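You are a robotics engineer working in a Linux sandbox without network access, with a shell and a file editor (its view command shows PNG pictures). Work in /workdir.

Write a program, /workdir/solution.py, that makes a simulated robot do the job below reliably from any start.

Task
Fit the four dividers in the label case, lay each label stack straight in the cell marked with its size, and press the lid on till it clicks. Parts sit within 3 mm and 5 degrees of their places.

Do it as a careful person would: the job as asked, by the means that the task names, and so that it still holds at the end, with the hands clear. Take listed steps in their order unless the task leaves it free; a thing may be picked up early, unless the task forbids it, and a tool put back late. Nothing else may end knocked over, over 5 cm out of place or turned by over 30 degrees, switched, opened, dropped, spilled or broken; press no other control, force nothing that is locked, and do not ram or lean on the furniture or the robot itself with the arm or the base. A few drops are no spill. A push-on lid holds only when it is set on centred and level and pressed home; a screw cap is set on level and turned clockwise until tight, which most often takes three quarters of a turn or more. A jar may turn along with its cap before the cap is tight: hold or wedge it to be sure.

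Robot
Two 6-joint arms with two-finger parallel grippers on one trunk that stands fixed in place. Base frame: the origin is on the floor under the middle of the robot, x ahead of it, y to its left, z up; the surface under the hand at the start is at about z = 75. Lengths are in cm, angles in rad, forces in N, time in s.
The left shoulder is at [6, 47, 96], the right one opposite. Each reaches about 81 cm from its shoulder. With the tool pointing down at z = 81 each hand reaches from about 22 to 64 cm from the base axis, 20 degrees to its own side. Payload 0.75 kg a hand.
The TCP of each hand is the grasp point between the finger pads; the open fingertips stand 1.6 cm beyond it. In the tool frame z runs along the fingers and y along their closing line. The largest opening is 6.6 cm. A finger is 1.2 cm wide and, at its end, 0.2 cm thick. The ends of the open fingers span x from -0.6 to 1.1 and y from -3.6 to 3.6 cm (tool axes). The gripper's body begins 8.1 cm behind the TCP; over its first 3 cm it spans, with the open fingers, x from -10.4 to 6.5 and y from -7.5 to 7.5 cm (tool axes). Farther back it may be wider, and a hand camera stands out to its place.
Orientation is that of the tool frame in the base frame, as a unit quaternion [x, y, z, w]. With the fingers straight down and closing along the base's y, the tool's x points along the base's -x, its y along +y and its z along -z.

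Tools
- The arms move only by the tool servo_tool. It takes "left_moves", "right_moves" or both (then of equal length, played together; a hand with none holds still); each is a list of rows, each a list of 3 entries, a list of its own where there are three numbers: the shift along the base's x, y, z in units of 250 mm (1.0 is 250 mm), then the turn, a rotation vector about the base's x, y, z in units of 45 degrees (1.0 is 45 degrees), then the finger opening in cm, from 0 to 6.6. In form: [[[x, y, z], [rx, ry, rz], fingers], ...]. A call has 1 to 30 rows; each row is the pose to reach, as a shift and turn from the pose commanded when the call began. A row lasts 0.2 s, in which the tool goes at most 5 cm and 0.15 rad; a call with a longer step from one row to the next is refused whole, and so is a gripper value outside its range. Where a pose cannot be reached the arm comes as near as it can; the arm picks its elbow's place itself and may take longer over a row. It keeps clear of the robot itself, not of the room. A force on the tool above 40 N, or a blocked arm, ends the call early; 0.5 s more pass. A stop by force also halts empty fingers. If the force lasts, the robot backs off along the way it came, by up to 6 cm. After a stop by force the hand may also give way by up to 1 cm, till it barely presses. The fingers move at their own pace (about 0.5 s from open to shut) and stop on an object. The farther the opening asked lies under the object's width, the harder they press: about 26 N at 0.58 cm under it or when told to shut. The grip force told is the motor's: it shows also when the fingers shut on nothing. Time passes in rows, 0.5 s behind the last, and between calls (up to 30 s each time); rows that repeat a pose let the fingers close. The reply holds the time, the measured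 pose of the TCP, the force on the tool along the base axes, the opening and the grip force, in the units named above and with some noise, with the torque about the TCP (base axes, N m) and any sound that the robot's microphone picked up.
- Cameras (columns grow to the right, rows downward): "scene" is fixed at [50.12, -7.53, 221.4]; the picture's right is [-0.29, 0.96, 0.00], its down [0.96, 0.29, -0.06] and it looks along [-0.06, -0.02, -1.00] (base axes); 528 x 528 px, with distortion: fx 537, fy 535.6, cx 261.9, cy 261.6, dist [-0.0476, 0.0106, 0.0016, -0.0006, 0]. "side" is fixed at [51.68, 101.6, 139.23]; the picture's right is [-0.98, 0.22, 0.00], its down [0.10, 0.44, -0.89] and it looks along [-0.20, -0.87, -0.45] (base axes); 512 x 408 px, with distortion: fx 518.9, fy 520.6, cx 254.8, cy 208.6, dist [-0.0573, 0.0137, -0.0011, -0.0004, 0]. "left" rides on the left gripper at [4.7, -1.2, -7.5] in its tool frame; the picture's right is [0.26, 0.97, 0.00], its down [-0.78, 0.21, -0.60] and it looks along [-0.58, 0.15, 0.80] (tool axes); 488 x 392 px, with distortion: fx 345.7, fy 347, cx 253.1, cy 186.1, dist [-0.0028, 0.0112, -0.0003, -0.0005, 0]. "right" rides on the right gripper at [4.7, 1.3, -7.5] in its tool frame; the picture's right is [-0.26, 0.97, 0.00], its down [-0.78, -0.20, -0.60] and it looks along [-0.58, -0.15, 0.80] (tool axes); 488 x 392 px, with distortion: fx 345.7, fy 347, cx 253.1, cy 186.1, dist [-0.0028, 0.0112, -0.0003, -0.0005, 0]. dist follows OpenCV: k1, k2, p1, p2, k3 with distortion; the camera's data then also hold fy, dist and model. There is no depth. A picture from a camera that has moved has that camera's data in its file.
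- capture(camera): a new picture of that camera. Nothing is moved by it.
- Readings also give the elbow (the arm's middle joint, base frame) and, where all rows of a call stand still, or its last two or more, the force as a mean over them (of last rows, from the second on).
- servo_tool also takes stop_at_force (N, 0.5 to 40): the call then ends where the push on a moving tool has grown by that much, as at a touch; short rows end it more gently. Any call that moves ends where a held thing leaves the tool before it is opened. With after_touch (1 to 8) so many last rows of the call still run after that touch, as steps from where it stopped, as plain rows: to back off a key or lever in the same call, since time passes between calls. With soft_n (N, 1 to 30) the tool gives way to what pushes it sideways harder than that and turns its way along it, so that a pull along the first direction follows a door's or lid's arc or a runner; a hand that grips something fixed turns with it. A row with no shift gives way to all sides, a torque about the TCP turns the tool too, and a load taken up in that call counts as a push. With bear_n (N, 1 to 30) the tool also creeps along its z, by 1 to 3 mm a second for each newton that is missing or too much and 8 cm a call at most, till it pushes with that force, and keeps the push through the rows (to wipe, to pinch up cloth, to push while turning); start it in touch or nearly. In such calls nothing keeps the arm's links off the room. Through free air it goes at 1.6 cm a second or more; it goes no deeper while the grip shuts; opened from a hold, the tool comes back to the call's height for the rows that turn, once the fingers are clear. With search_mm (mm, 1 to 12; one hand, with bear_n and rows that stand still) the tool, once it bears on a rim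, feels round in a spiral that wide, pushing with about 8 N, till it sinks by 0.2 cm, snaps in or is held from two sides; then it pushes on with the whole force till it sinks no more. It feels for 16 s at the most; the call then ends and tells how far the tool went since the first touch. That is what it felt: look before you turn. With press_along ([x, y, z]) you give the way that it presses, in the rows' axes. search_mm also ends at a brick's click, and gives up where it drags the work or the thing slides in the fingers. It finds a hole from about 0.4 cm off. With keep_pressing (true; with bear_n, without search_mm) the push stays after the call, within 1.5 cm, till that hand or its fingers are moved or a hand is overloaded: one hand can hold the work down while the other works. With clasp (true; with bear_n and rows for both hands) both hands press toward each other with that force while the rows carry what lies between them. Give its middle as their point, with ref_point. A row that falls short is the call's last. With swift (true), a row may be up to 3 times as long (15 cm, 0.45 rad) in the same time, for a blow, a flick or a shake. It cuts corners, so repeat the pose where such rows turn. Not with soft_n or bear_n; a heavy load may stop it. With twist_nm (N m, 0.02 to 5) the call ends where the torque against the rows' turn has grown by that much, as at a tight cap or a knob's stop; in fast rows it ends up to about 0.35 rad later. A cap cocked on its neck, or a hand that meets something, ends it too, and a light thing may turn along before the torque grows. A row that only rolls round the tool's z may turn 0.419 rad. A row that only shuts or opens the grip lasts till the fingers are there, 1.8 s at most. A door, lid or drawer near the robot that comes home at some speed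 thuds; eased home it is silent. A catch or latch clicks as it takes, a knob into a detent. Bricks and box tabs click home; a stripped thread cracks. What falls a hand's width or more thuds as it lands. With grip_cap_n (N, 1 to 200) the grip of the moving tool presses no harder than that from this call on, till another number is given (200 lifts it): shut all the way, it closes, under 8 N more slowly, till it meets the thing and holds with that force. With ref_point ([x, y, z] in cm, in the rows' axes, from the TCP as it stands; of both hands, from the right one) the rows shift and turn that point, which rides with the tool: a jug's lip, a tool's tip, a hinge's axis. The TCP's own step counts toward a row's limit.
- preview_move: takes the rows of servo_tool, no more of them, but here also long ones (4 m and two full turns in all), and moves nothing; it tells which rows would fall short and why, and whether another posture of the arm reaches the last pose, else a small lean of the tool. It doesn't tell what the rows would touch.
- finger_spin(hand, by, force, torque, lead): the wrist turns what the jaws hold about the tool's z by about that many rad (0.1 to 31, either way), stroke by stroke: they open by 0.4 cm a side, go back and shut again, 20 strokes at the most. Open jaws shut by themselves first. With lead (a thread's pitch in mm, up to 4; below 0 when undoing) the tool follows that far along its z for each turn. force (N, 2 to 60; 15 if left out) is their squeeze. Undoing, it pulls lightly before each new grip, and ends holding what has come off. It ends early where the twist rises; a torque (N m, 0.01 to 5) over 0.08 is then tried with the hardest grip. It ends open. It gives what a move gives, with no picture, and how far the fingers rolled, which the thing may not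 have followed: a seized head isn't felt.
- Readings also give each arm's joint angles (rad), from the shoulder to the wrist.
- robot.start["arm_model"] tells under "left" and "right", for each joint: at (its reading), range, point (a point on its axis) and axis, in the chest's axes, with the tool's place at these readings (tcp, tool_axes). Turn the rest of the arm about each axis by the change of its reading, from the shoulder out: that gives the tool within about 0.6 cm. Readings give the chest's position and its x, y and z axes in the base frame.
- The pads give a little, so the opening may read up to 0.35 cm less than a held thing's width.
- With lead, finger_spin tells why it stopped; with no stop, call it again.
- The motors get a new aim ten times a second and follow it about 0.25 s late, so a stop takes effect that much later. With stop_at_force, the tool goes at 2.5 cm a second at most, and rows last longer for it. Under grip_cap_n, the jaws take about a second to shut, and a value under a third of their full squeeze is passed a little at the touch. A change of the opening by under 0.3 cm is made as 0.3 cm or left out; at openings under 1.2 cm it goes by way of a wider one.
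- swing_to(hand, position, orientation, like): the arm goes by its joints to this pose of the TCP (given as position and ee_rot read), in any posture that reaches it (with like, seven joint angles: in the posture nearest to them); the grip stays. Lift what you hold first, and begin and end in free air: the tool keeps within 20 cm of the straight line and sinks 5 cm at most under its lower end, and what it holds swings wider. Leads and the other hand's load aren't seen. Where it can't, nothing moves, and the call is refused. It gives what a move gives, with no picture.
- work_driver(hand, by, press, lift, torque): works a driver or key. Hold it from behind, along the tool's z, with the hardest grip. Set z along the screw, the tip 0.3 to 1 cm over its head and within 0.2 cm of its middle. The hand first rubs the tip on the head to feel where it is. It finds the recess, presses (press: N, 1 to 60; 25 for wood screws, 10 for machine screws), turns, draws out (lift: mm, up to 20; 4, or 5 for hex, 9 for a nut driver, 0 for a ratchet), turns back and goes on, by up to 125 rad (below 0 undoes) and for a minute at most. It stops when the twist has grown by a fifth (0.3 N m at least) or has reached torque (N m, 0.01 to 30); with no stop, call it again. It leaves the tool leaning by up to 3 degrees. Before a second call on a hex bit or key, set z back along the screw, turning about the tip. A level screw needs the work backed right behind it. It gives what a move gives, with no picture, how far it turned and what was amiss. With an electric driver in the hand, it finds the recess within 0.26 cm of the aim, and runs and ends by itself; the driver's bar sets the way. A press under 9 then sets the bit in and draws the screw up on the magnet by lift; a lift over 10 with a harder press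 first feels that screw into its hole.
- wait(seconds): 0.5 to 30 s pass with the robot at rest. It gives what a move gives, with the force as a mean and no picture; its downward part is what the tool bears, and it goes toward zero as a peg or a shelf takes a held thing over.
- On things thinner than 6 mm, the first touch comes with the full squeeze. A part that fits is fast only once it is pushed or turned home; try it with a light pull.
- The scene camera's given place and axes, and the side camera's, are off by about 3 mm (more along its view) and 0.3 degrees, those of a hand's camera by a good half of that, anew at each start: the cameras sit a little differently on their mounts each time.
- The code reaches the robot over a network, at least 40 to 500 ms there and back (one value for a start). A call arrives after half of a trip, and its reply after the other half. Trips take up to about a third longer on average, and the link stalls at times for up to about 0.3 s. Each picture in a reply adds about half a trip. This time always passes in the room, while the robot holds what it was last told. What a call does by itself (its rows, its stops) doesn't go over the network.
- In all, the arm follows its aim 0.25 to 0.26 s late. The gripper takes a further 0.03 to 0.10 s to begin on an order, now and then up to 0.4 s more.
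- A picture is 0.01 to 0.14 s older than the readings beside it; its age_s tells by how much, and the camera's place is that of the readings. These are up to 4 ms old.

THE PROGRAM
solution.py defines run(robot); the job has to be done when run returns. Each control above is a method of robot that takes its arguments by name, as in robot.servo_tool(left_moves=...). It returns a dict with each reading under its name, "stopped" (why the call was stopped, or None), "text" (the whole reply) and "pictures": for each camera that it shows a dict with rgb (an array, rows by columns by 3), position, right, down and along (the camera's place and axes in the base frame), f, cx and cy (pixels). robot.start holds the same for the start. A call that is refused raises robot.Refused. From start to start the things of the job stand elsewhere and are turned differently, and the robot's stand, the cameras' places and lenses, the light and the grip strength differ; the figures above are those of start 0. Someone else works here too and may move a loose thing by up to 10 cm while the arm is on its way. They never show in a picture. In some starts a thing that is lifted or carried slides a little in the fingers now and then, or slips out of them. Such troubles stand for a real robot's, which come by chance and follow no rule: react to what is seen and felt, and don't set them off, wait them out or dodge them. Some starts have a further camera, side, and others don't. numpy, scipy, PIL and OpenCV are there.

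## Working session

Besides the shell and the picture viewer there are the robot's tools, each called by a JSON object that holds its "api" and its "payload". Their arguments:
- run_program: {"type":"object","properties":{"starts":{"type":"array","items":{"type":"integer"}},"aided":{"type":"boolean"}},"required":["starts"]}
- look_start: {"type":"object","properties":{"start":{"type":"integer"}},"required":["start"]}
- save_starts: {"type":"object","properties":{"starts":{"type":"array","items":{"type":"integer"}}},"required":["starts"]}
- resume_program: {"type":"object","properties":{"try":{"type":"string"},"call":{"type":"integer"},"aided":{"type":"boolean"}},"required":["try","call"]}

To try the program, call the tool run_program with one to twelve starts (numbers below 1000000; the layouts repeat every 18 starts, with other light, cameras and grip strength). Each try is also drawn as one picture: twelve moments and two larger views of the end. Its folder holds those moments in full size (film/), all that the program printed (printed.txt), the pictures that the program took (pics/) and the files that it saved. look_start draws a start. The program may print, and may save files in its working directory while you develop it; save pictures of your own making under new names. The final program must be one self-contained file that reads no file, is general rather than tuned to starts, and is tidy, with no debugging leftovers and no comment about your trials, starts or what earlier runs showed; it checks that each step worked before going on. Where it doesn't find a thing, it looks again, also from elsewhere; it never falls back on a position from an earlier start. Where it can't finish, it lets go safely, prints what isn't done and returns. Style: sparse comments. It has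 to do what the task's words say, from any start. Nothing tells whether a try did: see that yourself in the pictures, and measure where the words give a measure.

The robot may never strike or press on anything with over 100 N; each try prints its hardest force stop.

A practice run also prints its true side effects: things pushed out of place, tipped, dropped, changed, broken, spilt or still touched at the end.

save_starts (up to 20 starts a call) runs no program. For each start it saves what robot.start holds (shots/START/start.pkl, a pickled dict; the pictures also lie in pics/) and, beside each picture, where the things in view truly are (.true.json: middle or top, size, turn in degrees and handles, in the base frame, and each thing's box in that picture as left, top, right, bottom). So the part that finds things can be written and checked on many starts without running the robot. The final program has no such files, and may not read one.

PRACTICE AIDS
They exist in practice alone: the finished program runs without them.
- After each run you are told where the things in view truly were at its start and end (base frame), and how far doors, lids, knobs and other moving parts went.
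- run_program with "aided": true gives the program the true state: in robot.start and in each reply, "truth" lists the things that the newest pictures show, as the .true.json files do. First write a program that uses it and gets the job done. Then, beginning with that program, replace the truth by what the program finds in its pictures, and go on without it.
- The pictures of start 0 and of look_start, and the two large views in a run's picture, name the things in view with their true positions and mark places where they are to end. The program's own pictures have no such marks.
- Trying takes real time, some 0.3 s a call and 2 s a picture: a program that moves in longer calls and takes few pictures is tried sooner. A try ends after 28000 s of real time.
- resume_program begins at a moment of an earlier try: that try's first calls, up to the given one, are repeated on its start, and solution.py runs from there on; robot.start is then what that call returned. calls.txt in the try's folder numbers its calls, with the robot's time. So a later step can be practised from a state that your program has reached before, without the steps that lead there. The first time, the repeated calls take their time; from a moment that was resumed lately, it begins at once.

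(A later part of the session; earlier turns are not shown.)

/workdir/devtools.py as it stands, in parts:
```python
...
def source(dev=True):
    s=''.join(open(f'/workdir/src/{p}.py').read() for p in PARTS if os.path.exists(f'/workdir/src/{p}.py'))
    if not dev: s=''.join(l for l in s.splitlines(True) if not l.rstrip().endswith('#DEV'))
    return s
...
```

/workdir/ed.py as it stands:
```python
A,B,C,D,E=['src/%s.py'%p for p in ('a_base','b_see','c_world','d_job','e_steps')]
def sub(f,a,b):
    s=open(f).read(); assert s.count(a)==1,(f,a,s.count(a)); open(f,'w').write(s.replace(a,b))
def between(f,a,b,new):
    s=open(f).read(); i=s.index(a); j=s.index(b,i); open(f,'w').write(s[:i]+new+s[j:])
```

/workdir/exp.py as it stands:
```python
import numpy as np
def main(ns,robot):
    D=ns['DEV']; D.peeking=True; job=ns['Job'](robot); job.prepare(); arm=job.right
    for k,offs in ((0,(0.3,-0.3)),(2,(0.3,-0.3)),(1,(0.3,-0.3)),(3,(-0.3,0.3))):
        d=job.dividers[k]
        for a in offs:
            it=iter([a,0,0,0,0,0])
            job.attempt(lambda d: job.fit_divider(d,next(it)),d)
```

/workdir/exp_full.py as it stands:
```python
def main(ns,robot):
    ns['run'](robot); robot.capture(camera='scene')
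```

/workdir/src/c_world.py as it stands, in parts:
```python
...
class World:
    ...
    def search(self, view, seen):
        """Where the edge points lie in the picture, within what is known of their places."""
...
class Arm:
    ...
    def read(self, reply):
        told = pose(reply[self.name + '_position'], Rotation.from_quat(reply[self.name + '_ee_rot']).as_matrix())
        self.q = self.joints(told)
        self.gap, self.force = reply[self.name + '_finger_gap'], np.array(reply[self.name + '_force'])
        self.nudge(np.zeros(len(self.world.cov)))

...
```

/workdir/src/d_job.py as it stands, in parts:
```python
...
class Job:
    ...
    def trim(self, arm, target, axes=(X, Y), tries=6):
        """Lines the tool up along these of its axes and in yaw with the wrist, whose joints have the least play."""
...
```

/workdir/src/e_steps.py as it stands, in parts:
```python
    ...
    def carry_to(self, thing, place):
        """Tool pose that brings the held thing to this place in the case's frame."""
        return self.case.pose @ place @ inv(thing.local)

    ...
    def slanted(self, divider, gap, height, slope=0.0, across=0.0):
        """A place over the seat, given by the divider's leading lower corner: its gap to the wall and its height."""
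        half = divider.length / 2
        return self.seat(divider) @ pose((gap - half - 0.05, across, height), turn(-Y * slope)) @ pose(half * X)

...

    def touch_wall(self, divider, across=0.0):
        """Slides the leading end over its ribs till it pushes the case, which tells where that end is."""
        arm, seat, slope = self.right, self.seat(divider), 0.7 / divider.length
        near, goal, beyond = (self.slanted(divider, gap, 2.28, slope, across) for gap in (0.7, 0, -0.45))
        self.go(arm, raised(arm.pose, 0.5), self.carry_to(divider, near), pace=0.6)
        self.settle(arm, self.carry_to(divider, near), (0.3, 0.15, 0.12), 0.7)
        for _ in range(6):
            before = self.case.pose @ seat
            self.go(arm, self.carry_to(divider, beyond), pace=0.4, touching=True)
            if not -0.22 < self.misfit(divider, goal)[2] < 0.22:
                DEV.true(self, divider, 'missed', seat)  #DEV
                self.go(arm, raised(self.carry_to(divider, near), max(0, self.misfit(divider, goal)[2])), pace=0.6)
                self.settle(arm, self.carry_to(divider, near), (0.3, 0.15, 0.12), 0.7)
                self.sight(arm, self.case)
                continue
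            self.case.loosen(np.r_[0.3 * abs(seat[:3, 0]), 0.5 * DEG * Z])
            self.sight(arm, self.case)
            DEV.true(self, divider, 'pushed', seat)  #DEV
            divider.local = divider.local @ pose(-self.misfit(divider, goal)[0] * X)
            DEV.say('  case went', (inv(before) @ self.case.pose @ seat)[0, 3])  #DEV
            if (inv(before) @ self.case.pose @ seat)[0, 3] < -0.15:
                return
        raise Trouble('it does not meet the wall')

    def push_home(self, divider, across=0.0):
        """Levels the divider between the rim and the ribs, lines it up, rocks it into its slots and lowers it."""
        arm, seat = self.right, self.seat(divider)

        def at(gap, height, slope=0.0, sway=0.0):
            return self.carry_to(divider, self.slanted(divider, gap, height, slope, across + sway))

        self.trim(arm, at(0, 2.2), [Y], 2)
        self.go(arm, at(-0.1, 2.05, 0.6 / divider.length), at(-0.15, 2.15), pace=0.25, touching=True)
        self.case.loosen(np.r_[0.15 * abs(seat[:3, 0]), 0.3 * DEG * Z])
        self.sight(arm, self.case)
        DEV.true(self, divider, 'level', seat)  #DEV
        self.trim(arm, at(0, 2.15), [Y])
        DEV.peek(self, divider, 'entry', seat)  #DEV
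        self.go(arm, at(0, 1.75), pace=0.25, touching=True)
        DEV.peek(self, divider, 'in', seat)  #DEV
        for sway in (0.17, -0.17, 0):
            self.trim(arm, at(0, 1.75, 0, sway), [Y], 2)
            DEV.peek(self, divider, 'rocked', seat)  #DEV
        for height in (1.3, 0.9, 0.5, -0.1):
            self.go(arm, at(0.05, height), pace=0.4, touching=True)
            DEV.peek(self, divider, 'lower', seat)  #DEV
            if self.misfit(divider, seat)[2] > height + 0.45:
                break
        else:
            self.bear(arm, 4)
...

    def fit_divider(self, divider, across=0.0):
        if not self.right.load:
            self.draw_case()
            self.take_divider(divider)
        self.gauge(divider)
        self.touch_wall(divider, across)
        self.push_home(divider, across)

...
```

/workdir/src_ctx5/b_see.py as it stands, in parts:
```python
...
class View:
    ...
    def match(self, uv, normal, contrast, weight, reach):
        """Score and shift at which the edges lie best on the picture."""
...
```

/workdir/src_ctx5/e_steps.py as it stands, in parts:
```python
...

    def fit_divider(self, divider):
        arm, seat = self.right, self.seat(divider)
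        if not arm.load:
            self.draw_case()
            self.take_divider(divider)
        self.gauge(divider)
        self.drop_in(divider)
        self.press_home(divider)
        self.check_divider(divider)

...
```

```bash
cd /workdir; grep -v "^  t[0-9]\|  fit\|slide\|held\|  rest\|pick\|gauged\|trim" runs/016_start3/log.txt | sed -n '13,400p' | cut -c1-120 | sed 's/\[[-0. ]*\] true/true/'
```

```text
c2 == case 0
c8 == long divider 0
  pushed [-0.12  0.35  2.62 -0.04 -2.04  0.6 ] true [-0.03  0.33  2.3 ] 1 2
  case went -0.17
  level [ 0.04  0.21  2.06 -0.22  0.23  0.37] true [0.08 0.24 2.1 ] 0 0
  entry [ 0.13  0.37  2.06  0.34  0.08 -0.12] true [0.07 0.34 2.1 ] 0 1
  in [ 0.14  0.28  2.01  0.2  -0.11 -0.23] true [0.07 0.34 2.1 ] 0 1
  rocked [ 0.17  0.36  2.01  0.4  -0.21  0.13] true [0.07 0.34 2.1 ] 0 1
  rocked [ 0.18  0.31  2.01  0.18 -0.11 -0.07] true [0.07 0.34 2.1 ] 0 1
  rocked [ 0.18  0.31  2.01  0.18 -0.11 -0.07] true [0.07 0.34 2.1 ] 0 1
  lower [ 0.23  0.21  1.99 -0.16 -0.29  0.04] true [0.07 0.34 2.1 ] 0 1
  down [ 0.23  0.21  1.99 -0.16 -0.29  0.04] [-3.1 -2.3 12.3]
long divider: it sticks above its place
  (trouble at call 43 )
c43 == long divider 1
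case 0.74 [ 43.   -15.75] -6.0
rack 0.89 [ 42.75 -47.75] 0.0
  pushed [-0.05  0.14  2.6  -0.28 -2.25  0.7 ] true [-0.06  0.12  2.2 ] 1 2
  case went -0.34
  level [-0.06  0.15  2.17 -0.19 -0.06  0.27] true [-0.06  0.12  2.1 ] 0 0
  entry [ 0.06 -0.01  2.13 -0.45  0.13 -0.36] true [ 0.06 -0.07  2.1 ] 0 0
  in [ 0.02 -0.09  1.97 -0.42 -0.16  0.14] true [ 0.06 -0.07  1.9 ] 0 0
  rocked [-0.08  0.25  1.92  0.7  -0.23 -0.18] true [-0.06  0.12  1.9 ] 0 1
  rocked [-0.   -0.17  1.92 -0.37 -0.32 -0.18] true [-0.03 -0.08  1.8 ] 0 0
  rocked [-0.04  0.04  1.91  0.07 -0.34  0.22] true [-0.06  0.12  1.8 ] 0 0
  lower [ 0.01 -0.08  1.53 -0.31 -0.25 -0.02] true [0.05 0.03 1.5 ] 0 0
  lower [ 0.16 -0.21  1.33 -0.8  -0.44 -0.03] true [ 0.06 -0.07  1.2 ] 0 1
  lower [ 0.15 -0.21  0.83 -0.8  -0.45 -0.04] true [-0.05  0.02  0.7 ] 0 1
  lower [ 0.18 -0.19  0.24 -0.65 -0.46  0.06] true [ 0.06 -0.07  0.1 ] 0 1
  down [ 0.16 -0.21  0.02 -0.62 -0.46 -0.1 ] [-0.6 -0.2 10. ]
placed true [-0.05  0.02  0.  ] 0 0
c84 == long divider 0
  pushed [-0.06 -0.22  2.67 -0.03 -2.03  0.43] true [-0.07 -0.19  2.4 ] 1 2
  case went -0.29
  level [ 0.03 -0.27  2.08  0.26  0.06  0.63] true [ 0.04 -0.28  2.1 ] 0 0
  entry [ 0.2  -0.22  2.14  0.57  0.35 -0.07] true [ 0.01 -0.08  2.1 ] 0 1
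  in [-0.02 -0.22  1.73  0.14  0.41  0.1 ] true [-0.06  0.    1.7 ] 1 1
  rocked [-0.16 -0.12  1.55  0.24  0.5  -0.05] true [-0.06  0.    1.5 ] 1 1
  rocked [-0.2  -0.37  1.55 -0.43  0.48  0.02] true [-0.09 -0.1   1.5 ] 0 1
  rocked [-0.2  -0.37  1.55 -0.43  0.48  0.02] true [-0.09 -0.1   1.5 ] 0 1
  lower [-0.09 -0.45  1.36 -0.35  0.39  0.02] true [-0.    0.02  1.3 ] 0 0
  lower [-0.15 -0.43  0.88 -0.41  0.29 -0.09] true [0.04 0.02 0.9 ] 1 0
  lower [-0.09 -0.44  0.59 -0.33  0.21  0.  ] true [-0.    0.02  0.6 ] 0 0
  lower [-0.12 -0.42  0.04 -0.22  0.28 -0.25] true [-0.    0.02  0.  ] -1 0
  down [-0.05 -0.41 -0.08 -0.38  0.11 -0.27] [ 1.9 -0.1 11.2]
placed true [ 0.16 -0.06  0.  ] 0 0
c132 == long divider 0
  pushed [-0.17  0.14  2.55 -0.19 -2.28  0.35] true [-0.08  0.1   2.2 ] 1 3
  case went -0.06
  pushed [-0.06  0.2   2.59 -0.27 -2.25  0.61] true [-0.09  0.2   2.2 ] 0 2
  case went -0.26
  level [-0.05  0.26  2.12 -0.14  0.17  0.15] true [-0.09  0.2   2.1 ] 0 0
  entry [-0.05  0.26  2.12 -0.14  0.17  0.15] true [-0.09  0.2   2.1 ] 0 0
  in [-0.1   0.25  1.92  0.19  0.53  0.26] true [-0.03  0.1   1.8 ] 1 1
  rocked [-0.16  0.44  1.69  0.81  0.53 -0.09] true [-0.15  0.18  1.3 ] 0 3
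  rocked [-0.02  0.15  1.62  0.09  0.08 -0.06] true [0.08 0.02 1.1 ] 1 3
  rocked [-0.06  0.33  1.59  0.66  0.17 -0.15] true [-0.03  0.1   1.1 ] 1 3
  lower [-0.01  0.25  1.28 -0.1   0.46 -0.12] true [0.08 0.02 0.9 ] 0 3
  lower [-0.07  0.33  1.09 -0.02  0.56 -0.14] true [-0.03  0.1   0.7 ] 0 3
  lower [-0.07  0.37  0.75  0.06  0.49 -0.16] true [0.08 0.02 0.3 ] 0 3
  lower [-0.16  0.46  0.29  0.29  0.77 -0.21] true [-0.06  0.    0.  ] 0 2
  down [-0.18  0.45 -0.02  0.24  0.7  -0.04] [0.9 0.1 9.7]
placed true [-0.01  0.    0.  ] 0 0
c178 == long divider 0
  pushed [ 0.01 -0.27  2.56 -0.35 -2.39  0.6 ] true [-0.17 -0.23  2.2 ] 0 2
  case went -0.28
  level [-0.07 -0.43  2.3  -0.25 -0.2   0.08] true [-0.04 -0.41  2.2 ] 0 1
  entry [-0.01 -0.34  2.29  0.05 -0.01 -0.06] true [ 0.02 -0.41  2.2 ] 0 1
  in [-0.01 -0.33  2.08 -0.03 -0.08 -0.05] true [ 0.02 -0.41  2.1 ] 0 0
  rocked [-0.1  -0.16  2.04  0.29  0.09 -0.1 ] true [-0.03 -0.22  2.  ] 0 0
  rocked [-0.05 -0.34  2.06 -0.52  0.27  0.19] true [-0.07 -0.21  2.  ] 0 1
  rocked [-0.05 -0.34  2.06 -0.52  0.27  0.19] true [-0.07 -0.21  2.  ] 0 1
  lower [-0.08 -0.27  1.66 -0.08  0.46 -0.14] true [-0.09 -0.12  1.2 ] -1 3
  lower [ 0.02 -0.34  1.39 -0.21  0.13 -0.04] true [ 0.01 -0.1   0.7 ] -1 5
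  down [ 0.02 -0.34  1.39 -0.21  0.13 -0.04] [-3.  -2.8  9.6]
long divider: it sticks above its place
  (trouble at call 215 )
c215 == long divider 1
case 0.68 [ 43.25 -15.75] -12.0
rack 0.89 [ 42.75 -47.75] 0.0
  pushed [-0.07  0.04  2.44 -0.31 -2.45  0.35] true [-0.09  0.08  2.  ] 0 2
  case went -0.22
  level [ 0.01 -0.09  2.16  0.17 -0.35  0.02] true [0.03 0.   2.1 ] 0 0
  entry [ 0.04 -0.02  2.19  0.26 -0.25  0.17] true [0.03 0.   2.2 ] 0 0
  in [ 0.09  0.02  1.73  0.13 -0.33 -0.15] true [0.03 0.   1.7 ] 0 0
  rocked [-0.02  0.19  1.7   0.55 -0.05  0.02] true [0.03 0.   1.7 ] 0 0
  rocked [ 0.11 -0.12  1.65 -0.27 -0.43 -0.08] true [0.03 0.   1.6 ] 0 1
  rocked [ 0.03  0.    1.64 -0.04 -0.17 -0.11] true [0.03 0.   1.6 ] 0 0
  lower [0.05 0.04 1.33 0.2  0.12 0.01] true [ 0.05 -0.1   1.3 ] 0 0
  lower [ 0.09  0.    0.77 -0.11 -0.21  0.05] true [0.03 0.   0.8 ] 0 0
  lower [ 0.    0.07  0.59  0.03 -0.02 -0.07] true [0.03 0.   0.6 ] 0 0
  lower [ 0.09 -0.01  0.02  0.1   0.08  0.  ] true [0.03 0.   0.  ] 0 0
  down [ 0.08 -0.01 -0.    0.14  0.16 -0.26] [-1.6 -2.3 11.7]
placed true [-0.07 -0.02  0.  ] 0 0
c256 == short divider 0
  pushed [-0.07  0.14  2.43 -0.18 -2.6  -0.52] true [-0.08  0.2   2.1 ] 0 3
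  case went -0.15
  pushed [-0.04  0.09  2.41 -0.19 -2.6  -0.83] true [-0.16  0.09  2.  ] 0 3
  case went -0.15
  level [-0.02  0.15  2.14 -0.29 -0.01 -0.42] true [-0.06  0.11  2.1 ] 0 1
  entry [-0.01  0.32  2.19  0.09  0.01 -0.24] true [-0.    0.32  2.1 ] 0 0
  in [ 0.09  0.47  2.12  0.59 -0.21 -0.17] true [-0.02  0.42  2.1 ] 0 0
  rocked [ 0.09  0.47  2.12  0.59 -0.21 -0.17] true [-0.02  0.42  2.1 ] 0 0
  rocked [ 0.03  0.08  1.73 -0.43  0.08  0.07] true [-0.04  0.01  1.7 ] 0 1
  rocked [ 0.07  0.28  1.6   0.13  0.   -0.12] true [0.06 0.03 1.5 ] 0 0
  lower [ 0.16  0.39  1.36  0.38 -0.33 -0.16] true [0.06 0.03 1.3 ] 0 0
  lower [ 0.11  0.33  0.9   0.16 -0.12 -0.13] true [-0.04  0.01  0.8 ] 0 0
  lower [ 0.06  0.3   0.46  0.04 -0.37 -0.24] true [-0.04  0.01  0.4 ] 0 0
  lower [ 0.03  0.37  0.05  0.17 -0.14 -0.25] true [-0.04  0.01  0.  ] 0 0
  down [ 0.07  0.42  0.02  0.18 -0.02 -0.14] [-5.7 -5.   7.9]
placed true [-0.04  0.01  0.  ] 0 0
c304 == short divider 0
  pushed [-0.05 -0.44  2.6  -0.12 -2.53 -0.61] true [-0.01 -0.4   2.3 ] -1 3
  case went -0.29
  level [-0.01 -0.38  2.25 -0.02 -0.39 -0.12] true [-0.02 -0.3   2.2 ] 0 1
  entry [-0.01 -0.39  2.26 -0.5   0.21 -0.04] true [-0.02 -0.3   2.3 ] 0 1
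  in [ 0.02 -0.28  2.05 -0.06 -0.01  0.25] true [ 0.07 -0.29  2.1 ] 1 0
  rocked [ 0.1  -0.16  2.02  0.42 -0.12  0.18] true [-0.02 -0.3   2.1 ] 0 0
  rocked [ 0.07 -0.31  2.02 -0.01 -0.39 -0.12] true [-0.01 -0.4   2.1 ] 0 0
  rocked [ 0.07 -0.31  2.02 -0.01 -0.39 -0.12] true [-0.01 -0.4   2.1 ] 0 0
  lower [ 0.18 -0.18  2.02  0.44 -0.48  0.06] true [-0.02 -0.3   2.1 ] 0 0
  down [ 0.18 -0.18  2.02  0.44 -0.48  0.06] [-1.7 -0.2 13.8]
short divider: it sticks above its place
  (trouble at call 340 )
c340 == short divider 1
case 0.71 [ 43.   -14.75] -12.0
rack 0.89 [ 42.75 -47.75] 0.0
  pushed [-0.03 -0.23  2.54 -0.27 -2.67 -0.64] true [-0.11 -0.12  2.1 ] -1 3
  case went -0.26
  level [-0.07 -0.26  2.14 -0.1  -0.17 -0.14] true [-0.09 -0.22  2.1 ] 0 1
  entry [ 0.04  0.06  2.16  0.49 -0.15 -0.18] true [-0.05  0.09  2.1 ] 0 0
  in [-0.02 -0.03  1.79 -0.   -0.16 -0.01] true [-0.03 -0.01  1.7 ] 0 0
  rocked [-0.03  0.1   1.72  0.34 -0.15  0.04] true [-0.05  0.09  1.6 ] 0 0
  rocked [-0.11 -0.13  1.7  -0.35 -0.07 -0.06] true [-0.03 -0.01  1.6 ] 0 1
  rocked [-0.08 -0.14  1.72 -0.45 -0.07 -0.19] true [-0.03 -0.01  1.7 ] 0 1
  lower [-0.01 -0.    1.34 -0.1  -0.32 -0.16] true [0.07 0.01 1.2 ] 0 1
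  lower [-0.01 -0.01  0.94 -0.11 -0.07 -0.15] true [0.07 0.01 0.9 ] 0 1
  lower [-0.   -0.    0.55  0.25 -0.21 -0.23] true [-0.01 -0.11  0.5 ] 0 0
  lower [ 0.07  0.06  0.1   0.36 -0.34 -0.23] true [-0.03 -0.01  0.  ] 0 0
  down [ 0.09  0.07  0.02  0.35 -0.34 -0.11] [-3.8 -3.9  8.9]
placed true [-0.03 -0.01  0.  ] 0 0
c385 == short divider 0
  pushed [-0.26 -0.24  2.55  0.15 -2.62  0.3 ] true [-0.04 -0.21  2.2 ] 0 3
  case went -0.14
  pushed [-0.06 -0.23  2.6   0.16 -2.64  1.03] true [-0.08 -0.22  2.2 ] 1 3
  case went -0.38
  level [-0.07 -0.28  2.23  0.11 -0.3   0.18] true [-0.08 -0.22  2.2 ] 0 0
  entry [-0.07 -0.28  2.23  0.11 -0.3   0.18] true [-0.08 -0.22  2.2 ] 0 0
  in [-0.   -0.12  2.12  0.26 -0.17  0.38] true [-0.1  -0.13  2.1 ] 0 0
  rocked [-0.   -0.12  2.12  0.26 -0.17  0.38] true [-0.1  -0.13  2.1 ] 0 0
  rocked [-0.02 -0.41  2.11 -0.77 -0.23 -0.2 ] true [ 0.08 -0.2   2.1 ] 1 1
  rocked [-0.02 -0.4   2.1  -0.62 -0.22  0.03] true [ 0.08 -0.2   2.1 ] 1 1
  lower [ 0.05 -0.31  1.72  0.15 -0.28  0.27] true [ 0.06 -0.11  1.3 ] 1 3
  lower [ 0.01 -0.27  1.48  0.15 -0.17  0.26] true [ 0.06 -0.11  0.8 ] 1 5
  down [ 0.01 -0.27  1.48  0.15 -0.17  0.26] [-6.5 -4.4  8.5]
short divider: it sticks above its place
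  (trouble at call 423 )
c423 == short divider 1
case 0.7 [ 42. -15.] -12.0
  pushed [-0.06 -0.03  2.66 -0.19 -2.37  0.43] true [-0.06 -0.03  2.3 ] 1 2
  case went -0.25
  level [-0.01  0.11  2.19 -0.03  0.08  0.58] true [-0.    0.19  2.1 ] 1 0
  entry [ 0.06 -0.06  2.19 -0.61  0.16 -0.16] true [-0.06 -0.03  2.1 ] 0 1
  in [0.01 0.01 1.95 0.07 0.33 0.44] true [-0.08  0.07  1.9 ] 0 0
  rocked [ 0.01  0.1   1.75  0.48  0.23 -0.07] true [-0.06 -0.03  1.7 ] 0 0
  rocked [-0.08 -0.12  1.69 -0.12  0.31 -0.12] true [-0.06 -0.03  1.6 ] 0 0
  rocked [-0.12 -0.06  1.67  0.12  0.56 -0.03] true [-0.06 -0.03  1.6 ] 0 1
  lower [-0.13 -0.18  1.37 -0.33  0.53  0.13] true [-0.06 -0.03  1.3 ] 0 1
  lower [-0.13 -0.14  0.96 -0.19  0.08  0.1 ] true [ 0.04 -0.01  0.9 ] 0 0
  lower [-0.03  0.01  0.67 -0.03  0.09  0.43] true [ 0.04 -0.01  0.6 ] 0 0
  lower [-0.1   0.02  0.04  0.18 -0.    0.15] true [-0.06 -0.03  0.  ] 0 0
  down [-0.1   0.01  0.02  0.18  0.12  0.15] [0.6 0.8 8. ]
placed true [ 0.04 -0.01  0.  ] 0 0
c465 == short divider 0
  pushed [ 0.01  0.37  2.65 -0.31 -2.5   0.06] true [-0.05  0.38  2.3 ] 0 3
  case went -0.29
  level [-0.07  0.21  2.24 -0.22  0.21  0.28] true [-0.    0.19  2.2 ] 0 0
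  entry [ 0.02  0.37  2.18 -0.02  0.11  0.02] true [0.05 0.4  2.2 ] 0 0
  in [-0.04  0.41  2.08  0.07  0.35 -0.1 ] true [-0.05  0.38  2.1 ] 0 0
  rocked [-0.04  0.41  2.08  0.07  0.35 -0.1 ] true [-0.05  0.38  2.1 ] 0 0
  rocked [-0.11 -0.02  1.91 -0.94  0.41  0.24] true [0.02 0.09 1.8 ] 0 1
  rocked [-0.16  0.13  1.69 -0.24  0.34  0.15] true [0.02 0.09 1.6 ] 0 1
  lower [-0.07  0.2   1.34 -0.1   0.35  0.25] true [0.13 0.01 1.3 ] 0 1
  lower [-0.05  0.23  1.   -0.1   0.36  0.25] true [ 0.04 -0.01  0.9 ] 0 1
  lower [ 0.    0.25  0.61 -0.12  0.13  0.02] true [ 0.04 -0.01  0.5 ] 0 1
  lower [-0.03  0.26  0.07 -0.    0.25  0.01] true [ 0.04 -0.01  0.  ] 0 1
  down [-0.04  0.28 -0.02 -0.12  0.13  0.02] [ 1.4 -0.9 11.1]
placed true [-0.06 -0.03  0.  ] 0 0
```

```bash
cd /workdir; cat > e1.py <<'EOF'
from ed import *
s=open(E).read()
s=s.replace("def touch_wall(self, divider, across=0.0):","def touch_wall(self, divider):").replace("2.28, slope, across)","2.28, slope)")
s=s.replace("def push_home(self, divider, across=0.0):","def push_home(self, divider):").replace("def fit_divider(self, divider, across=0.0):","def fit_divider(self, divider):")
s=s.replace("self.touch_wall(divider, across)","self.touch_wall(divider)").replace("self.push_home(divider, across)","self.push_home(divider)")
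s=s.replace('''        def at(gap, height, slope=0.0, sway=0.0):
            return self.carry_to(divider, self.slanted(divider, gap, height, slope, across + sway))
''','''        def at(gap, height, slope=0.0, across=0.0):
            return self.carry_to(divider, self.slanted(divider, gap, height, slope, across))
''').replace('''        for sway in (0.17, -0.17, 0):
            self.trim(arm, at(0, 1.75, 0, sway), [Y], 2)''','''        for across in (0.2, -0.2, 0):
            self.trim(arm, at(0, 1.7, across=across), [Y], 2)''').replace("at(0, 1.75), pace","at(0, 1.7), pace")
open(E,'w').write(s)
EOF
python e1.py; cp exp_full.py exp.py; python -c "
import devtools; compile(devtools.source(),'s','exec')"; cat > summ.py <<'EOF'
import sys,re,glob
for d in sorted(glob.glob(f'runs/{sys.argv[1]}_*'),key=lambda d:int(d.split('start')[1])):
    L=open(d+'/log.txt').read().splitlines()
    t=[l for l in L if l.startswith('  t') and l[3].isdigit()]
    print('##',d,t[-1].split()[:2] if t else '', 'fits',sum(l.startswith('  fit') for l in L),'FAIL',sum(l.endswith('FAIL') for l in L))
    head=''; pl=[]
    for l in L:
        if re.match(r'c\d+ ==',l): head=l
        elif l.startswith('placed'):
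            m=re.search(r'true \[(.*?)\] (\S+) (\S+)',l)
            if m:
                x=[float(v) for v in m.group(1).split()]; pl.append(f"{head.split()[2][:5]}:{(x[0]**2+x[1]**2)**.5:.2f}/{m.group(2)}"+(f"/z{x[2]:.1f}t{m.group(3)}" if abs(x[2])>.11 or int(m.group(3))>1 else ''))
        elif l.startswith('  missed'): print('   ',head,'missed')
        elif l.startswith('snapped False') or l.startswith('draw'): print('   ',head,l[:100])
        elif re.match(r'[\w ]+: |gave up|Traceback|  File|\w+Error|not found',l): print('   ',head,'|',l[:200])
    print('   ',' '.join(pl))
EOF
```

```text
(no output)
```

{"api": "run_program", "payload": {"starts": [112,131,151,176,196,199], "aided": true}}

```text
start 112: the program ran to its end; ended at 737 s after 574 calls; force stops 0; side effects: none; picture: runs/017_start112/film.png
truly, at the start (base frame, cm): label case middle [52.3, -11.9, 76.5], turned -94.0 degrees; long divider middle [50.7, -26.8, 76.4], turned -1.0 degrees; short divider middle [50.7, -30.3, 76.4], turned -1.0 degrees; long divider middle [50.6, -33.8, 76.4], turned -1.0 degrees; short divider middle [50.6, -37.3, 76.4], turned -1.0 degrees; label stack middle [48.9, 5.8, 76.5], turned -82.0 degrees; label stack middle [41.9, 21.7, 76.5], turned -90.0 degrees; label stack middle [54.6, 14.5, 76.5], turned -88.0 degrees; label stack middle [42.8, 5.6, 76.5], turned -93.0 degrees; label stack middle [54.1, 22.6, 76.5], turned -80.0 degrees; label stack middle [55.0, 6.2, 76.5], turned -90.0 degrees; label stack middle [48.0, 22.1, 76.5], turned -80.0 degrees; label stack middle [42.4, 13.5, 76.5], turned -82.0 degrees; label stack middle [48.5, 14.0, 76.5], turned -87.0 degrees; case lid middle [50.4, -50.9, 77.0], turned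 -91.0 degrees; label stack tray middle [48.5, 14.0, 75.6], turned -87.0 degrees
truly, at the end (base frame, cm): label case middle [50.1, -12.7, 76.5], turned -95.0 degrees; long divider middle [52.6, -13.0, 76.4], turned -95.0 degrees; short divider middle [50.3, -9.7, 76.4], turned -5.0 degrees; long divider middle [47.5, -12.5, 76.4], turned -95.0 degrees; short divider middle [49.8, -15.8, 76.4], turned -5.0 degrees; label stack middle [55.4, -7.2, 76.5], turned -97.0 degrees; label stack middle [55.1, -13.2, 76.5], turned -95.0 degrees; label stack middle [54.4, -19.4, 76.5], turned -96.0 degrees; label stack middle [50.5, -6.6, 76.5], turned -96.0 degrees; label stack middle [50.1, -12.7, 76.5], turned -95.0 degrees; label stack middle [49.4, -18.7, 76.5], turned -96.0 degrees; label stack middle [45.6, -6.1, 76.5], turned -95.0 degrees; label stack middle [44.9, -12.2, 76.5], turned -96.0 degrees; label stack middle [44.3, -18.3, 76.5], turned -95.0 degrees; case lid middle [50.1, -12.7, 79.0], turned -95.0 degrees

start 131: the program ran to its end; ended at 269 s after 195 calls; force stops 0; side effects: none; picture: runs/017_start131/film.png
truly, at the start (base frame, cm): label case middle [50.5, -6.0, 76.5], turned -90.0 degrees; long divider middle [51.2, -20.6, 76.4], turned -1.0 degrees; short divider middle [51.2, -24.1, 76.4], turned -1.0 degrees; long divider middle [51.1, -27.6, 76.4], turned -1.0 degrees; short divider middle [51.1, -31.1, 76.4], turned -1.0 degrees; label stack middle [50.3, 10.4, 76.5], turned -88.0 degrees; label stack middle [44.8, 27.0, 76.5], turned -95.0 degrees; label stack middle [56.7, 18.6, 76.5], turned -94.0 degrees; label stack middle [44.2, 10.8, 76.5], turned -98.0 degrees; label stack middle [57.0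, 26.7, 76.5], turned -85.0 degrees; label stack middle [56.4, 10.3, 76.5], turned -96.0 degrees; label stack middle [50.9, 26.8, 76.5], turned -85.0 degrees; label stack middle [44.5, 18.7, 76.5], turned -87.0 degrees; label stack middle [50.6, 18.7, 76.5], turned -92.0 degrees; case lid middle [50.9, -44.7, 77.0], turned -91.0 degrees; label stack tray middle [50.6, 18.7, 75.6], turned -92.0 degrees
truly, at the end (base frame, cm): label case middle [44.8, -6.0, 76.5], turned -90.0 degrees; long divider middle [55.3, -25.7, 76.0], turned -1.0 degrees; short divider middle [50.4, -24.2, 76.4], turned -1.0 degrees; long divider middle [51.1, -27.6, 76.4], turned -1.0 degrees; short divider middle [51.1, -31.1, 76.4], turned -1.0 degrees; label stack middle [50.3, 10.4, 76.5], turned -88.0 degrees; label stack middle [44.8, 27.0, 76.5], turned -95.0 degrees; label stack middle [56.7, 18.6, 76.5], turned -94.0 degrees; label stack middle [44.2, 10.8, 76.5], turned -98.0 degrees; label stack middle [57.0, 26.7, 76.5], turned -85.0 degrees; label stack middle [56.4, 10.3, 76.5], turned -96.0 degrees; label stack middle [50.9, 26.8, 76.5], turned -85.0 degrees; label stack middle [44.5, 18.7, 76.5], turned -87.0 degrees; label stack middle [50.6, 18.7, 76.5], turned -92.0 degrees; case lid middle [50.9, -44.7, 77.0], turned -91.0 degrees

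start 151: the program ran to its end; ended at 718 s after 492 calls; force stops 0; side effects: none; picture: runs/017_start151/film.png
truly, at the start (base frame, cm): label case middle [50.5, -15.3, 76.5], turned -86.0 degrees; long divider middle [49.1, -30.8, 76.4], turned 1.0 degrees; short divider middle [49.2, -34.3, 76.4], turned 1.0 degrees; long divider middle [49.3, -37.8, 76.4], turned 1.0 degrees; short divider middle [49.3, -41.3, 76.4], turned 1.0 degrees; label stack middle [48.8, 1.3, 76.5], turned -86.0 degrees; label stack middle [42.7, 17.6, 76.5], turned -93.0 degrees; label stack middle [54.9, 9.7, 76.5], turned -92.0 degrees; label stack middle [42.7, 1.4, 76.5], turned -96.0 degrees; label stack middle [54.9, 17.8, 76.5], turned -83.0 degrees; label stack middle [54.9, 1.3, 76.5], turned -94.0 degrees; label stack middle [48.8, 17.6, 76.5], turned -83.0 degrees; label stack middle [42.7, 9.3, 76.5], turned -85.0 degrees; label stack middle [48.8, 9.5, 76.5], turned -90.0 degrees; case lid middle [49.6, -54.9, 77.0], turned -89.0 degrees; label stack tray middle [48.8, 9.5, 75.6], turned -90.0 degrees
truly, at the end (base frame, cm): label case middle [50.4, -15.0, 76.5], turned -86.0 degrees; long divider middle [52.9, -14.8, 76.4], turned -86.0 degrees; short divider middle [50.1, -11.9, 76.4], turned 4.0 degrees; long divider middle [47.8, -15.1, 76.4], turned -86.0 degrees; short divider middle [50.5, -18.0, 76.4], turned 4.0 degrees; label stack middle [55.2, -8.4, 76.5], turned -86.0 degrees; label stack middle [55.4, -14.6, 76.5], turned -87.0 degrees; label stack middle [55.7, -20.8, 76.5], turned -87.0 degrees; label stack middle [49.8, -8.9, 76.5], turned -86.0 degrees; label stack middle [50.4, -14.9, 76.5], turned -86.0 degrees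; label stack middle [50.8, -21.0, 76.5], turned -86.0 degrees; label stack middle [44.8, -9.1, 76.5], turned -87.0 degrees; label stack middle [45.3, -15.3, 76.5], turned -87.0 degrees; label stack middle [45.7, -21.3, 76.5], turned -87.0 degrees; case lid middle [50.4, -15.0, 79.0], turned -86.0 degrees

start 176: the program ran to its end; ended at 531 s after 357 calls; force stops 0; side effects: divider short on the floor; picture: runs/017_start176/film.png
truly, at the start (base frame, cm): label case middle [52.0, -10.1, 76.5], turned -88.0 degrees; long divider middle [47.4, -27.3, 76.4], turned 5.0 degrees; short divider middle [47.7, -30.8, 76.4], turned 5.0 degrees; long divider middle [48.0, -34.3, 76.4], turned 5.0 degrees; short divider middle [48.3, -37.8, 76.4], turned 5.0 degrees; label stack middle [47.9, 6.3, 76.5], turned -89.0 degrees; label stack middle [42.9, 23.0, 76.5], turned -97.0 degrees; label stack middle [54.6, 14.3, 76.5], turned -95.0 degrees; label stack middle [41.8, 6.9, 76.5], turned -100.0 degrees; label stack middle [55.1, 22.4, 76.5], turned -87.0 degrees; label stack middle [54.0, 6.0, 76.5], turned -97.0 degrees; label stack middle [49.0, 22.6, 76.5], turned -87.0 degrees; label stack middle [42.4, 14.8, 76.5], turned -89.0 degrees; label stack middle [48.5, 14.6, 76.5], turned -94.0 degrees; case lid middle [49.5, -51.3, 77.0], turned -85.0 degrees; label stack tray middle [48.5, 14.5, 75.6], turned -94.0 degrees
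truly, at the end (base frame, cm): label case middle [48.7, -9.9, 76.5], turned -90.0 degrees; long divider middle [51.3, -9.9, 76.4], turned -90.0 degrees; short divider middle [48.7, -6.9, 76.4], turned 0.0 degrees; long divider middle [46.2, -10.0, 76.4], turned -90.0 degrees; short divider middle [25.1, -42.1, 0.1], turned 135.0 degrees; label stack middle [47.9, 6.3, 76.5], turned -89.0 degrees; label stack middle [42.9, 23.0, 76.5], turned -97.0 degrees; label stack middle [54.6, 14.3, 76.5], turned -95.0 degrees; label stack middle [41.8, 6.9, 76.5], turned -100.0 degrees; label stack middle [55.1, 22.4, 76.5], turned -87.0 degrees; label stack middle [54.0, 6.0, 76.5], turned -97.0 degrees; label stack middle [49.0, 22.6, 76.5], turned -87.0 degrees; label stack middle [42.4, 14.8, 76.5], turned -89.0 degrees; label stack middle [48.5, 14.6, 76.5], turned -94.0 degrees; case lid middle [49.5, -51.6, 77.0], turned -85.0 degrees

start 196: the program ran to its end; ended at 647 s after 362 calls; force stops 0; side effects: none; picture: runs/017_start196/film.png
truly, at the start (base frame, cm): label case middle [53.3, -11.3, 76.5], turned -91.0 degrees; long divider middle [52.7, -26.2, 76.4], turned 0.0 degrees; short divider middle [52.7, -29.7, 76.4], turned 0.0 degrees; long divider middle [52.7, -33.2, 76.4], turned 0.0 degrees; short divider middle [52.7, -36.7, 76.4], turned 0.0 degrees; label stack middle [55.1, 6.1, 76.5], turned -90.0 degrees; label stack middle [50.4, 22.9, 76.5], turned -98.0 degrees; label stack middle [61.9, 14.0, 76.5], turned -96.0 degrees; label stack middle [49.0, 6.8, 76.5], turned -101.0 degrees; label stack middle [62.5, 22.0, 76.5], turned -88.0 degrees; label stack middle [61.2, 5.6, 76.5], turned -98.0 degrees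; label stack middle [56.4, 22.4, 76.5], turned -88.0 degrees; label stack middle [49.7, 14.6, 76.5], turned -90.0 degrees; label stack middle [55.8, 14.3, 76.5], turned -95.0 degrees; case lid middle [52.7, -50.3, 77.0], turned -90.0 degrees; label stack tray middle [55.8, 14.3, 75.6], turned -95.0 degrees
truly, at the end (base frame, cm): label case middle [47.1, -10.6, 76.5], turned -95.0 degrees; long divider middle [49.7, -10.8, 76.4], turned -95.0 degrees; short divider middle [47.4, -7.6, 76.4], turned -5.0 degrees; long divider middle [44.6, -10.4, 76.4], turned -95.0 degrees; short divider middle [50.3, -36.6, 77.2], turned 0.0 degrees; label stack middle [55.1, 6.1, 76.5], turned -90.0 degrees; label stack middle [50.4, 22.9, 76.5], turned -98.0 degrees; label stack middle [61.9, 14.0, 76.5], turned -96.0 degrees; label stack middle [49.0, 6.8, 76.5], turned -101.0 degrees; label stack middle [62.5, 22.0, 76.5], turned -88.0 degrees; label stack middle [61.2, 5.6, 76.5], turned -98.0 degrees; label stack middle [56.4, 22.4, 76.5], turned -88.0 degrees; label stack middle [49.7, 14.6, 76.5], turned -90.0 degrees; label stack middle [55.8, 14.3, 76.5], turned -95.0 degrees; case lid middle [52.7, -50.4, 77.0], turned -90.0 degrees

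start 199: the program ran to its end; ended at 563 s after 319 calls; force stops 0; side effects: none; picture: runs/017_start199/film.png
truly, at the start (base frame, cm): label case middle [42.0, -5.1, 76.5], turned -89.0 degrees; long divider middle [40.5, -21.4, 76.4], turned -1.0 degrees; short divider middle [40.4, -24.9, 76.4], turned -1.0 degrees; long divider middle [40.4, -28.4, 76.4], turned -1.0 degrees; short divider middle [40.3, -31.9, 76.4], turned -1.0 degrees; label stack middle [37.9, 11.5, 76.5], turned -83.0 degrees; label stack middle [31.1, 27.5, 76.5], turned -90.0 degrees; label stack middle [43.6, 20.2, 76.5], turned -89.0 degrees; label stack middle [31.8, 11.4, 76.5], turned -94.0 degrees; label stack middle [43.3, 28.3, 76.5], turned -80.0 degrees; label stack middle [44.0, 11.9, 76.5], turned -91.0 degrees; label stack middle [37.2, 27.8, 76.5], turned -81.0 degrees; label stack middle [31.5, 19.3, 76.5], turned -82.0 degrees; label stack middle [37.5, 19.8, 76.5], turned -87.0 degrees; case lid middle [40.2, -45.5, 77.0], turned -91.0 degrees; label stack tray middle [37.6, 19.7, 75.6], turned -87.0 degrees
truly, at the end (base frame, cm): label case middle [40.6, -4.1, 76.5], turned -94.0 degrees; long divider middle [43.2, -4.3, 76.4], turned -94.0 degrees; short divider middle [40.9, -1.1, 76.4], turned -4.0 degrees; long divider middle [38.1, -3.9, 76.4], turned -94.0 degrees; short divider middle [39.5, -30.5, 75.5], turned -1.0 degrees; label stack middle [37.9, 11.5, 76.5], turned -83.0 degrees; label stack middle [31.1, 27.5, 76.5], turned -90.0 degrees; label stack middle [43.6, 20.2, 76.5], turned -89.0 degrees; label stack middle [31.8, 11.4, 76.5], turned -94.0 degrees; label stack middle [43.3, 28.3, 76.5], turned -80.0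 degrees; label stack middle [44.0, 11.9, 76.5], turned -91.0 degrees; label stack middle [37.2, 27.8, 76.5], turned -81.0 degrees; label stack middle [31.5, 19.3, 76.5], turned -82.0 degrees; label stack middle [37.5, 19.8, 76.5], turned -87.0 degrees; case lid middle [40.2, -45.6, 77.0], turned -91.0 degrees; label stack tray middle [37.6, 19.7, 75.6], turned -87.0 degrees
```

```bash
cd /workdir; python summ.py 017
```

```text
## runs/017_start112 ['t737', 'c573'] fits 169 FAIL 7
    c8 == long divider 0 draw 1.0
    c8 == long divider 0 missed
    c8 == long divider 0 missed
    c107 == short divider 0 | short divider: it sticks above its place
    c172 == short divider 0 | short divider: the short divider is not where it was
    c414 == M 0 | M: something is in its way
    c445 == M 1 | M: it lies askew
    XL:0.05/0 S:0.22/-1 5XL:0.07/0 6XL:0.03/0 XXXL:0.17/0 L:0.10/0 M:0.38/-2 M:0.15/0 4XL:0.09/0 XXL:0.00/0 lid:0.00/0
## runs/017_start131 ['t268', 'c194'] fits 63 FAIL 0
    c8 == long divider 0 draw 5.5
    c8 == long divider 0 missed
    c8 == long divider 0 missed
    c8 == long divider 0 | long divider: it does not meet the wall
    c53 == long divider 1 missed
    c53 == long divider 1 missed
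    c53 == long divider 1 missed
    c53 == long divider 1 missed
    c53 == long divider 1 | long divider: it does not meet the wall
    c80 == long divider 2 | long divider: it does not meet the wall
    c103 == long divider 3 missed
    c103 == long divider 3 | long divider: it does not meet the wall
    c137 == long divider 4 | long divider: it does not meet the wall
    c163 == long divider 5 | long divider: the case is not where it was
    c163 == long divider 5 | gave up on the long divider; not done: long divider, long divider, short divider, short divider, L, M, S, XXXL, XXL, XL, 6XL, 5XL, 4XL, lid
    
## runs/017_start151 ['t717', 'c491'] fits 145 FAIL 0
    c183 == S 0 | S: it lies askew
    XL:0.14/0 S:0.28/0 S:0.18/0 5XL:0.10/-1 6XL:0.09/0 XXXL:0.13/0 L:0.11/0 M:0.03/0 4XL:0.11/-1 XXL:0.10/0 lid:0.00/0
## runs/017_start176 ['t531', 'c356'] fits 95 FAIL 3
    c8 == long divider 0 draw 3.0
    c8 == long divider 0 missed
    c8 == long divider 0 missed
    c8 == long divider 0 missed
    c8 == long divider 0 missed
    c8 == long divider 0 missed
    c8 == long divider 0 | long divider: it does not meet the wall
    c54 == long divider 1 missed
    c128 == short divider 0 missed
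    c128 == short divider 0 missed
    c174 == short divider 0 | short divider: it does not meet the wall
    c204 == short divider 1 | short divider: it does not meet the wall
    c229 == short divider 2 missed
    c229 == short divider 2 | short divider: it does not meet the wall
    c256 == short divider 3 missed
    c256 == short divider 3 | short divider: it does not meet the wall
    c303 == short divider 4 | short divider: it does not meet the wall
    c330 == short divider 5 | short divider: the case is not where it was
    c330 == short divider 5 | gave up on the short divider; not done: short divider, L, M, S, XXXL, XXL, XL, 6XL, 5XL, 4XL, lid
    
## runs/017_start196 ['t647', 'c361'] fits 77 FAIL 3
    c8 == long divider 0 draw 3.0
    c57 == long divider 0 | long divider: it sticks above its place
    c119 == short divider 0 | short divider: the short divider is not where it was
    c124 == short divider 1 missed
    c124 == short divider 1 missed
    c177 == short divider 0 | short divider: it does not meet the wall
    c208 == short divider 1 | short divider: it sticks above its place
    c235 == short divider 2 missed
    c235 == short divider 2 | short divider: it sticks above its place
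    c268 == short divider 3 | short divider: it sticks above its place
    c303 == short divider 4 | short divider: it sticks above its place
    c328 == short divider 5 | short divider: it sticks above its place
    c328 == short divider 5 | gave up on the short divider; not done: short divider, L, M, S, XXXL, XXL, XL, 6XL, 5XL, 4XL, lid
    
## runs/017_start199 ['t562', 'c318'] fits 67 FAIL 5
    c117 == short divider 0 | short divider: it sticks above its place
    c158 == short divider 1 | short divider: it sticks above its place
    c190 == short divider 2 | short divider: it sticks above its place
    c217 == short divider 3 | short divider: it sticks above its place
    c253 == short divider 4 | short divider: it sticks above its place
    c280 == short divider 5 | short divider: it sticks above its place
    c280 == short divider 5 | gave up on the short divider; not done: short divider, L, M, S, XXXL, XXL, XL, 6XL, 5XL, 4XL, lid
    
```

```bash
cd /workdir; F='grep -v "^  t[0-9]\|  fit\|trim"'; for s in 131:8:80 176:8:54 176:174:229; do IFS=: read a b c <<<$s; echo "## $a"; sed -n "/^c$b ==/,/^c$c ==/p" runs/017_start$a/log.txt | grep -v "^  t[0-9]\|  fit\|trim" | cut -c1-130; done
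```

```text
## 131
c8 == long divider 0
draw 5.5
  pick true-est [-1.2  -0.41]
  slide 0.1 [14.36 14.97 15.9  16.69 17.9  19.05 19.1  18.46 17.65 16.55 15.22]
  slide 0.0 [10.36  9.66  9.91 10.69 11.75 12.4  11.47 11.01 10.07  9.28  8.84]
  pick true-est [ 0.18 -0.33]
  held [ 0.87  1.1   5.77  0.92 -6.23 -0.17] true [-1.    1.05  4.7 ] 0 6
  rest [ 0.07  0.08 -0.35  0.13 -0.58  0.52]
  gauged [ 1.12  1.08  1.38  0.09 -8.8   0.52] true [-0.7   1.05  0.  ] 0 9
  missed [-0.53  0.14  2.36  0.4  -1.9   0.2 ] true [-2.2   0.05  0.2 ] 0 16
  pushed [-0.58  0.    2.43  0.3  -2.22 -0.02] true [-2.3  -0.05  0.3 ] 0 15
  case went 0.02
  missed [-0.6  -0.04  2.35  0.24 -2.18 -0.07] true [-2.8  -0.05  0.2 ] 0 15
  pushed [-0.6  -0.14  2.49  0.35 -1.98 -0.07] true [-2.8  -0.15  0.3 ] 0 15
  case went 0.0
  pushed [-0.57 -0.13  2.49  0.23 -2.05 -0.1 ] true [-3.3  -0.15  0.3 ] 0 15
  case went -0.01
  pushed [-0.59 -0.07  2.58  0.2  -2.02 -0.14] true [-3.9  -0.05  0.3 ] 0 15
  case went -0.01
long divider: it does not meet the wall
  (trouble at call 53 )
c53 == long divider 1
case 0.85 [44.5 -6. ] 0.0
rack 0.81 [ 50.75 -36.25] -1.5
  held [ 0.37  2.77  4.79  1.39 -7.43 -0.65] true [-3.5   2.75  3.  ] 0 10
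  rest [ 0.18 -0.27  0.48 -0.64 -0.85 -0.43]
  gauged [ 1.22  0.73  1.4  -0.6  -8.8  -0.48] true [-2.8   0.85  0.  ] -1 10
  missed [-0.61  0.07  2.35 -0.13 -1.93  0.27] true [-4.4   0.05  0.5 ] 0 17
  pushed [-0.53 -0.02  2.42  0.12 -2.12 -0.22] true [-4.3   0.05  0.5 ] 0 17
  case went 0.01
  missed [-0.56  0.07  2.35  0.23 -2.08 -0.25] true [-4.8   0.15  0.4 ] 0 17
  missed [-0.5   0.06  2.35 -0.08 -1.7   0.24] true [-4.8   0.05  0.4 ] 0 17
  missed [-0.56 -0.11  2.35 -0.14 -2.12 -0.15] true [-4.9  -0.05  0.4 ] 0 17
  pushed [-0.64  0.04  2.45  0.24 -2.22 -0.04] true [-4.9   0.05  0.5 ] 0 17
  case went -0.01
long divider: it does not meet the wall
  (trouble at call 80 )
c80 == long divider 2
## 176
c8 == long divider 0
draw 3.0
  pick true-est [-0.21  0.28]
  slide -0.1 [19.06 20.84 20.26 21.72 21.89 22.28 20.68 20.27 20.92 20.26 16.98]
  slide 0.3 [10.97 11.83 12.79 14.34 15.89 16.09 16.67 15.08 15.37 12.84 11.86]
  pick true-est [-0.9   0.12]
  held [ 0.97  0.95  6.04  0.56 -6.18 -0.28] true [1.67 1.02 5.1 ] 0 6
  rest [-0.06  0.17 -0.03  0.06 -0.69 -0.05]
  gauged [ 0.98  1.17  1.36  0.06 -8.8  -0.04] true [1.68 1.22 0.  ] 0 9
  missed [-0.34  0.2   2.32  0.44 -2.17  0.19] true [0.46 0.24 1.9 ] 0 3
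  missed [-0.48  0.11  2.35  0.09 -2.18  0.04] true [0.36 0.14 1.9 ] 0 3
  missed [-0.55  0.06  2.37  0.28 -2.05  0.27] true [0.26 0.05 1.9 ] 0 2
  missed [-0.39  0.17  2.33  0.43 -1.91 -0.09] true [0.46 0.14 1.9 ] 0 2
  missed [-0.35  0.03  2.33  0.12 -2.02 -0.27] true [0.46 0.04 1.9 ] 0 2
  pushed [-0.44  0.2   2.46  0.17 -2.16 -0.13] true [0.36 0.24 2.  ] 0 3
  case went -0.05
long divider: it does not meet the wall
  (trouble at call 54 )
c54 == long divider 1
## 176
c174 == short divider 0
  slide 0.8 [2.61 2.72 2.83 2.98 3.06 3.24 3.77 4.45 4.61 3.78 3.47]
  slide 0.8 [2.1  2.29 2.25 2.44 2.55 2.95 3.18 3.44 3.6  3.48 3.36]
  pick true-est [-2.59  0.43]
  held [ 1.04  0.77  5.77 -0.96 -3.06  0.25] true [-1.34  0.87  5.2 ] 0 3
  rest [ 0.01 -0.13 -0.12 -0.22 -0.43 -0.64]
  gauged [ 1.15  0.87  2.23 -0.2  -3.37 -0.64] true [-1.24  0.97  1.8 ] -1 4
  pushed [-0.44 -0.07  2.64  0.06 -2.54  0.15] true [-2.85 -0.    2.1 ] 0 4
  case went 0.02
  pushed [-0.38  0.01  2.69  0.04 -2.66  0.16] true [-3.15  0.    2.1 ] 0 4
  case went 0.02
  pushed [-0.38 -0.01  2.75 -0.06 -2.65  0.22] true [-3.45  0.01  2.2 ] 0 4
  case went -0.01
  pushed [-0.35 -0.01  2.78 -0.03 -2.65  0.23] true [-3.75  0.02  2.2 ] 0 4
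  case went 0.01
  pushed [-0.43 -0.04  2.77 -0.01 -2.68  0.2 ] true [-4.15  0.02  2.2 ] 0 4
  case went -0.01
  pushed [-0.42 -0.03  2.75 -0.23 -2.6   0.5 ] true [-4.46 -0.07  2.1 ] 0 4
  case went -0.01
short divider: it does not meet the wall
  (trouble at call 204 )
c204 == short divider 1
case 0.79 [49.25 -9.5 ] 0.0
  held [ 1.51  1.49  5.12 -1.46 -2.7  -0.32] true [-2.93  1.6   4.4 ] -1 4
  rest [ 0.08  0.01  0.25 -0.13 -0.53  0.33]
  gauged [ 1.21  1.01  2.23 -0.14 -3.37  0.33] true [-3.24  1.01  1.9 ] 0 4
  pushed [-0.55 -0.03  2.69  0.11 -2.74 -0.16] true [-4.95  0.04  2.3 ] 0 4
  case went 0.02
  pushed [-0.56  0.03  2.7   0.04 -2.79 -0.08] true [-5.45  0.04  2.3 ] 0 4
  case went 0.01
  pushed [-0.48  0.08  2.65  0.02 -2.84 -0.1 ] true [-5.85  0.15  2.2 ] 0 4
  case went -0.01
  pushed [-0.48  0.12  2.7   0.07 -2.99 -0.06] true [-6.25  0.16  2.3 ] 0 4
  case went -0.0
  pushed [-0.43  0.06  2.73  0.09 -2.86 -0.17] true [-6.65  0.17  2.3 ] 0 4
  case went 0.04
  pushed [-0.35  0.04  2.7   0.12 -2.76 -0.31] true [-0.05  6.15  0.  ] 0 0
  case went -0.05
short divider: it does not meet the wall
  (trouble at call 229 )
c229 == short divider 2
```

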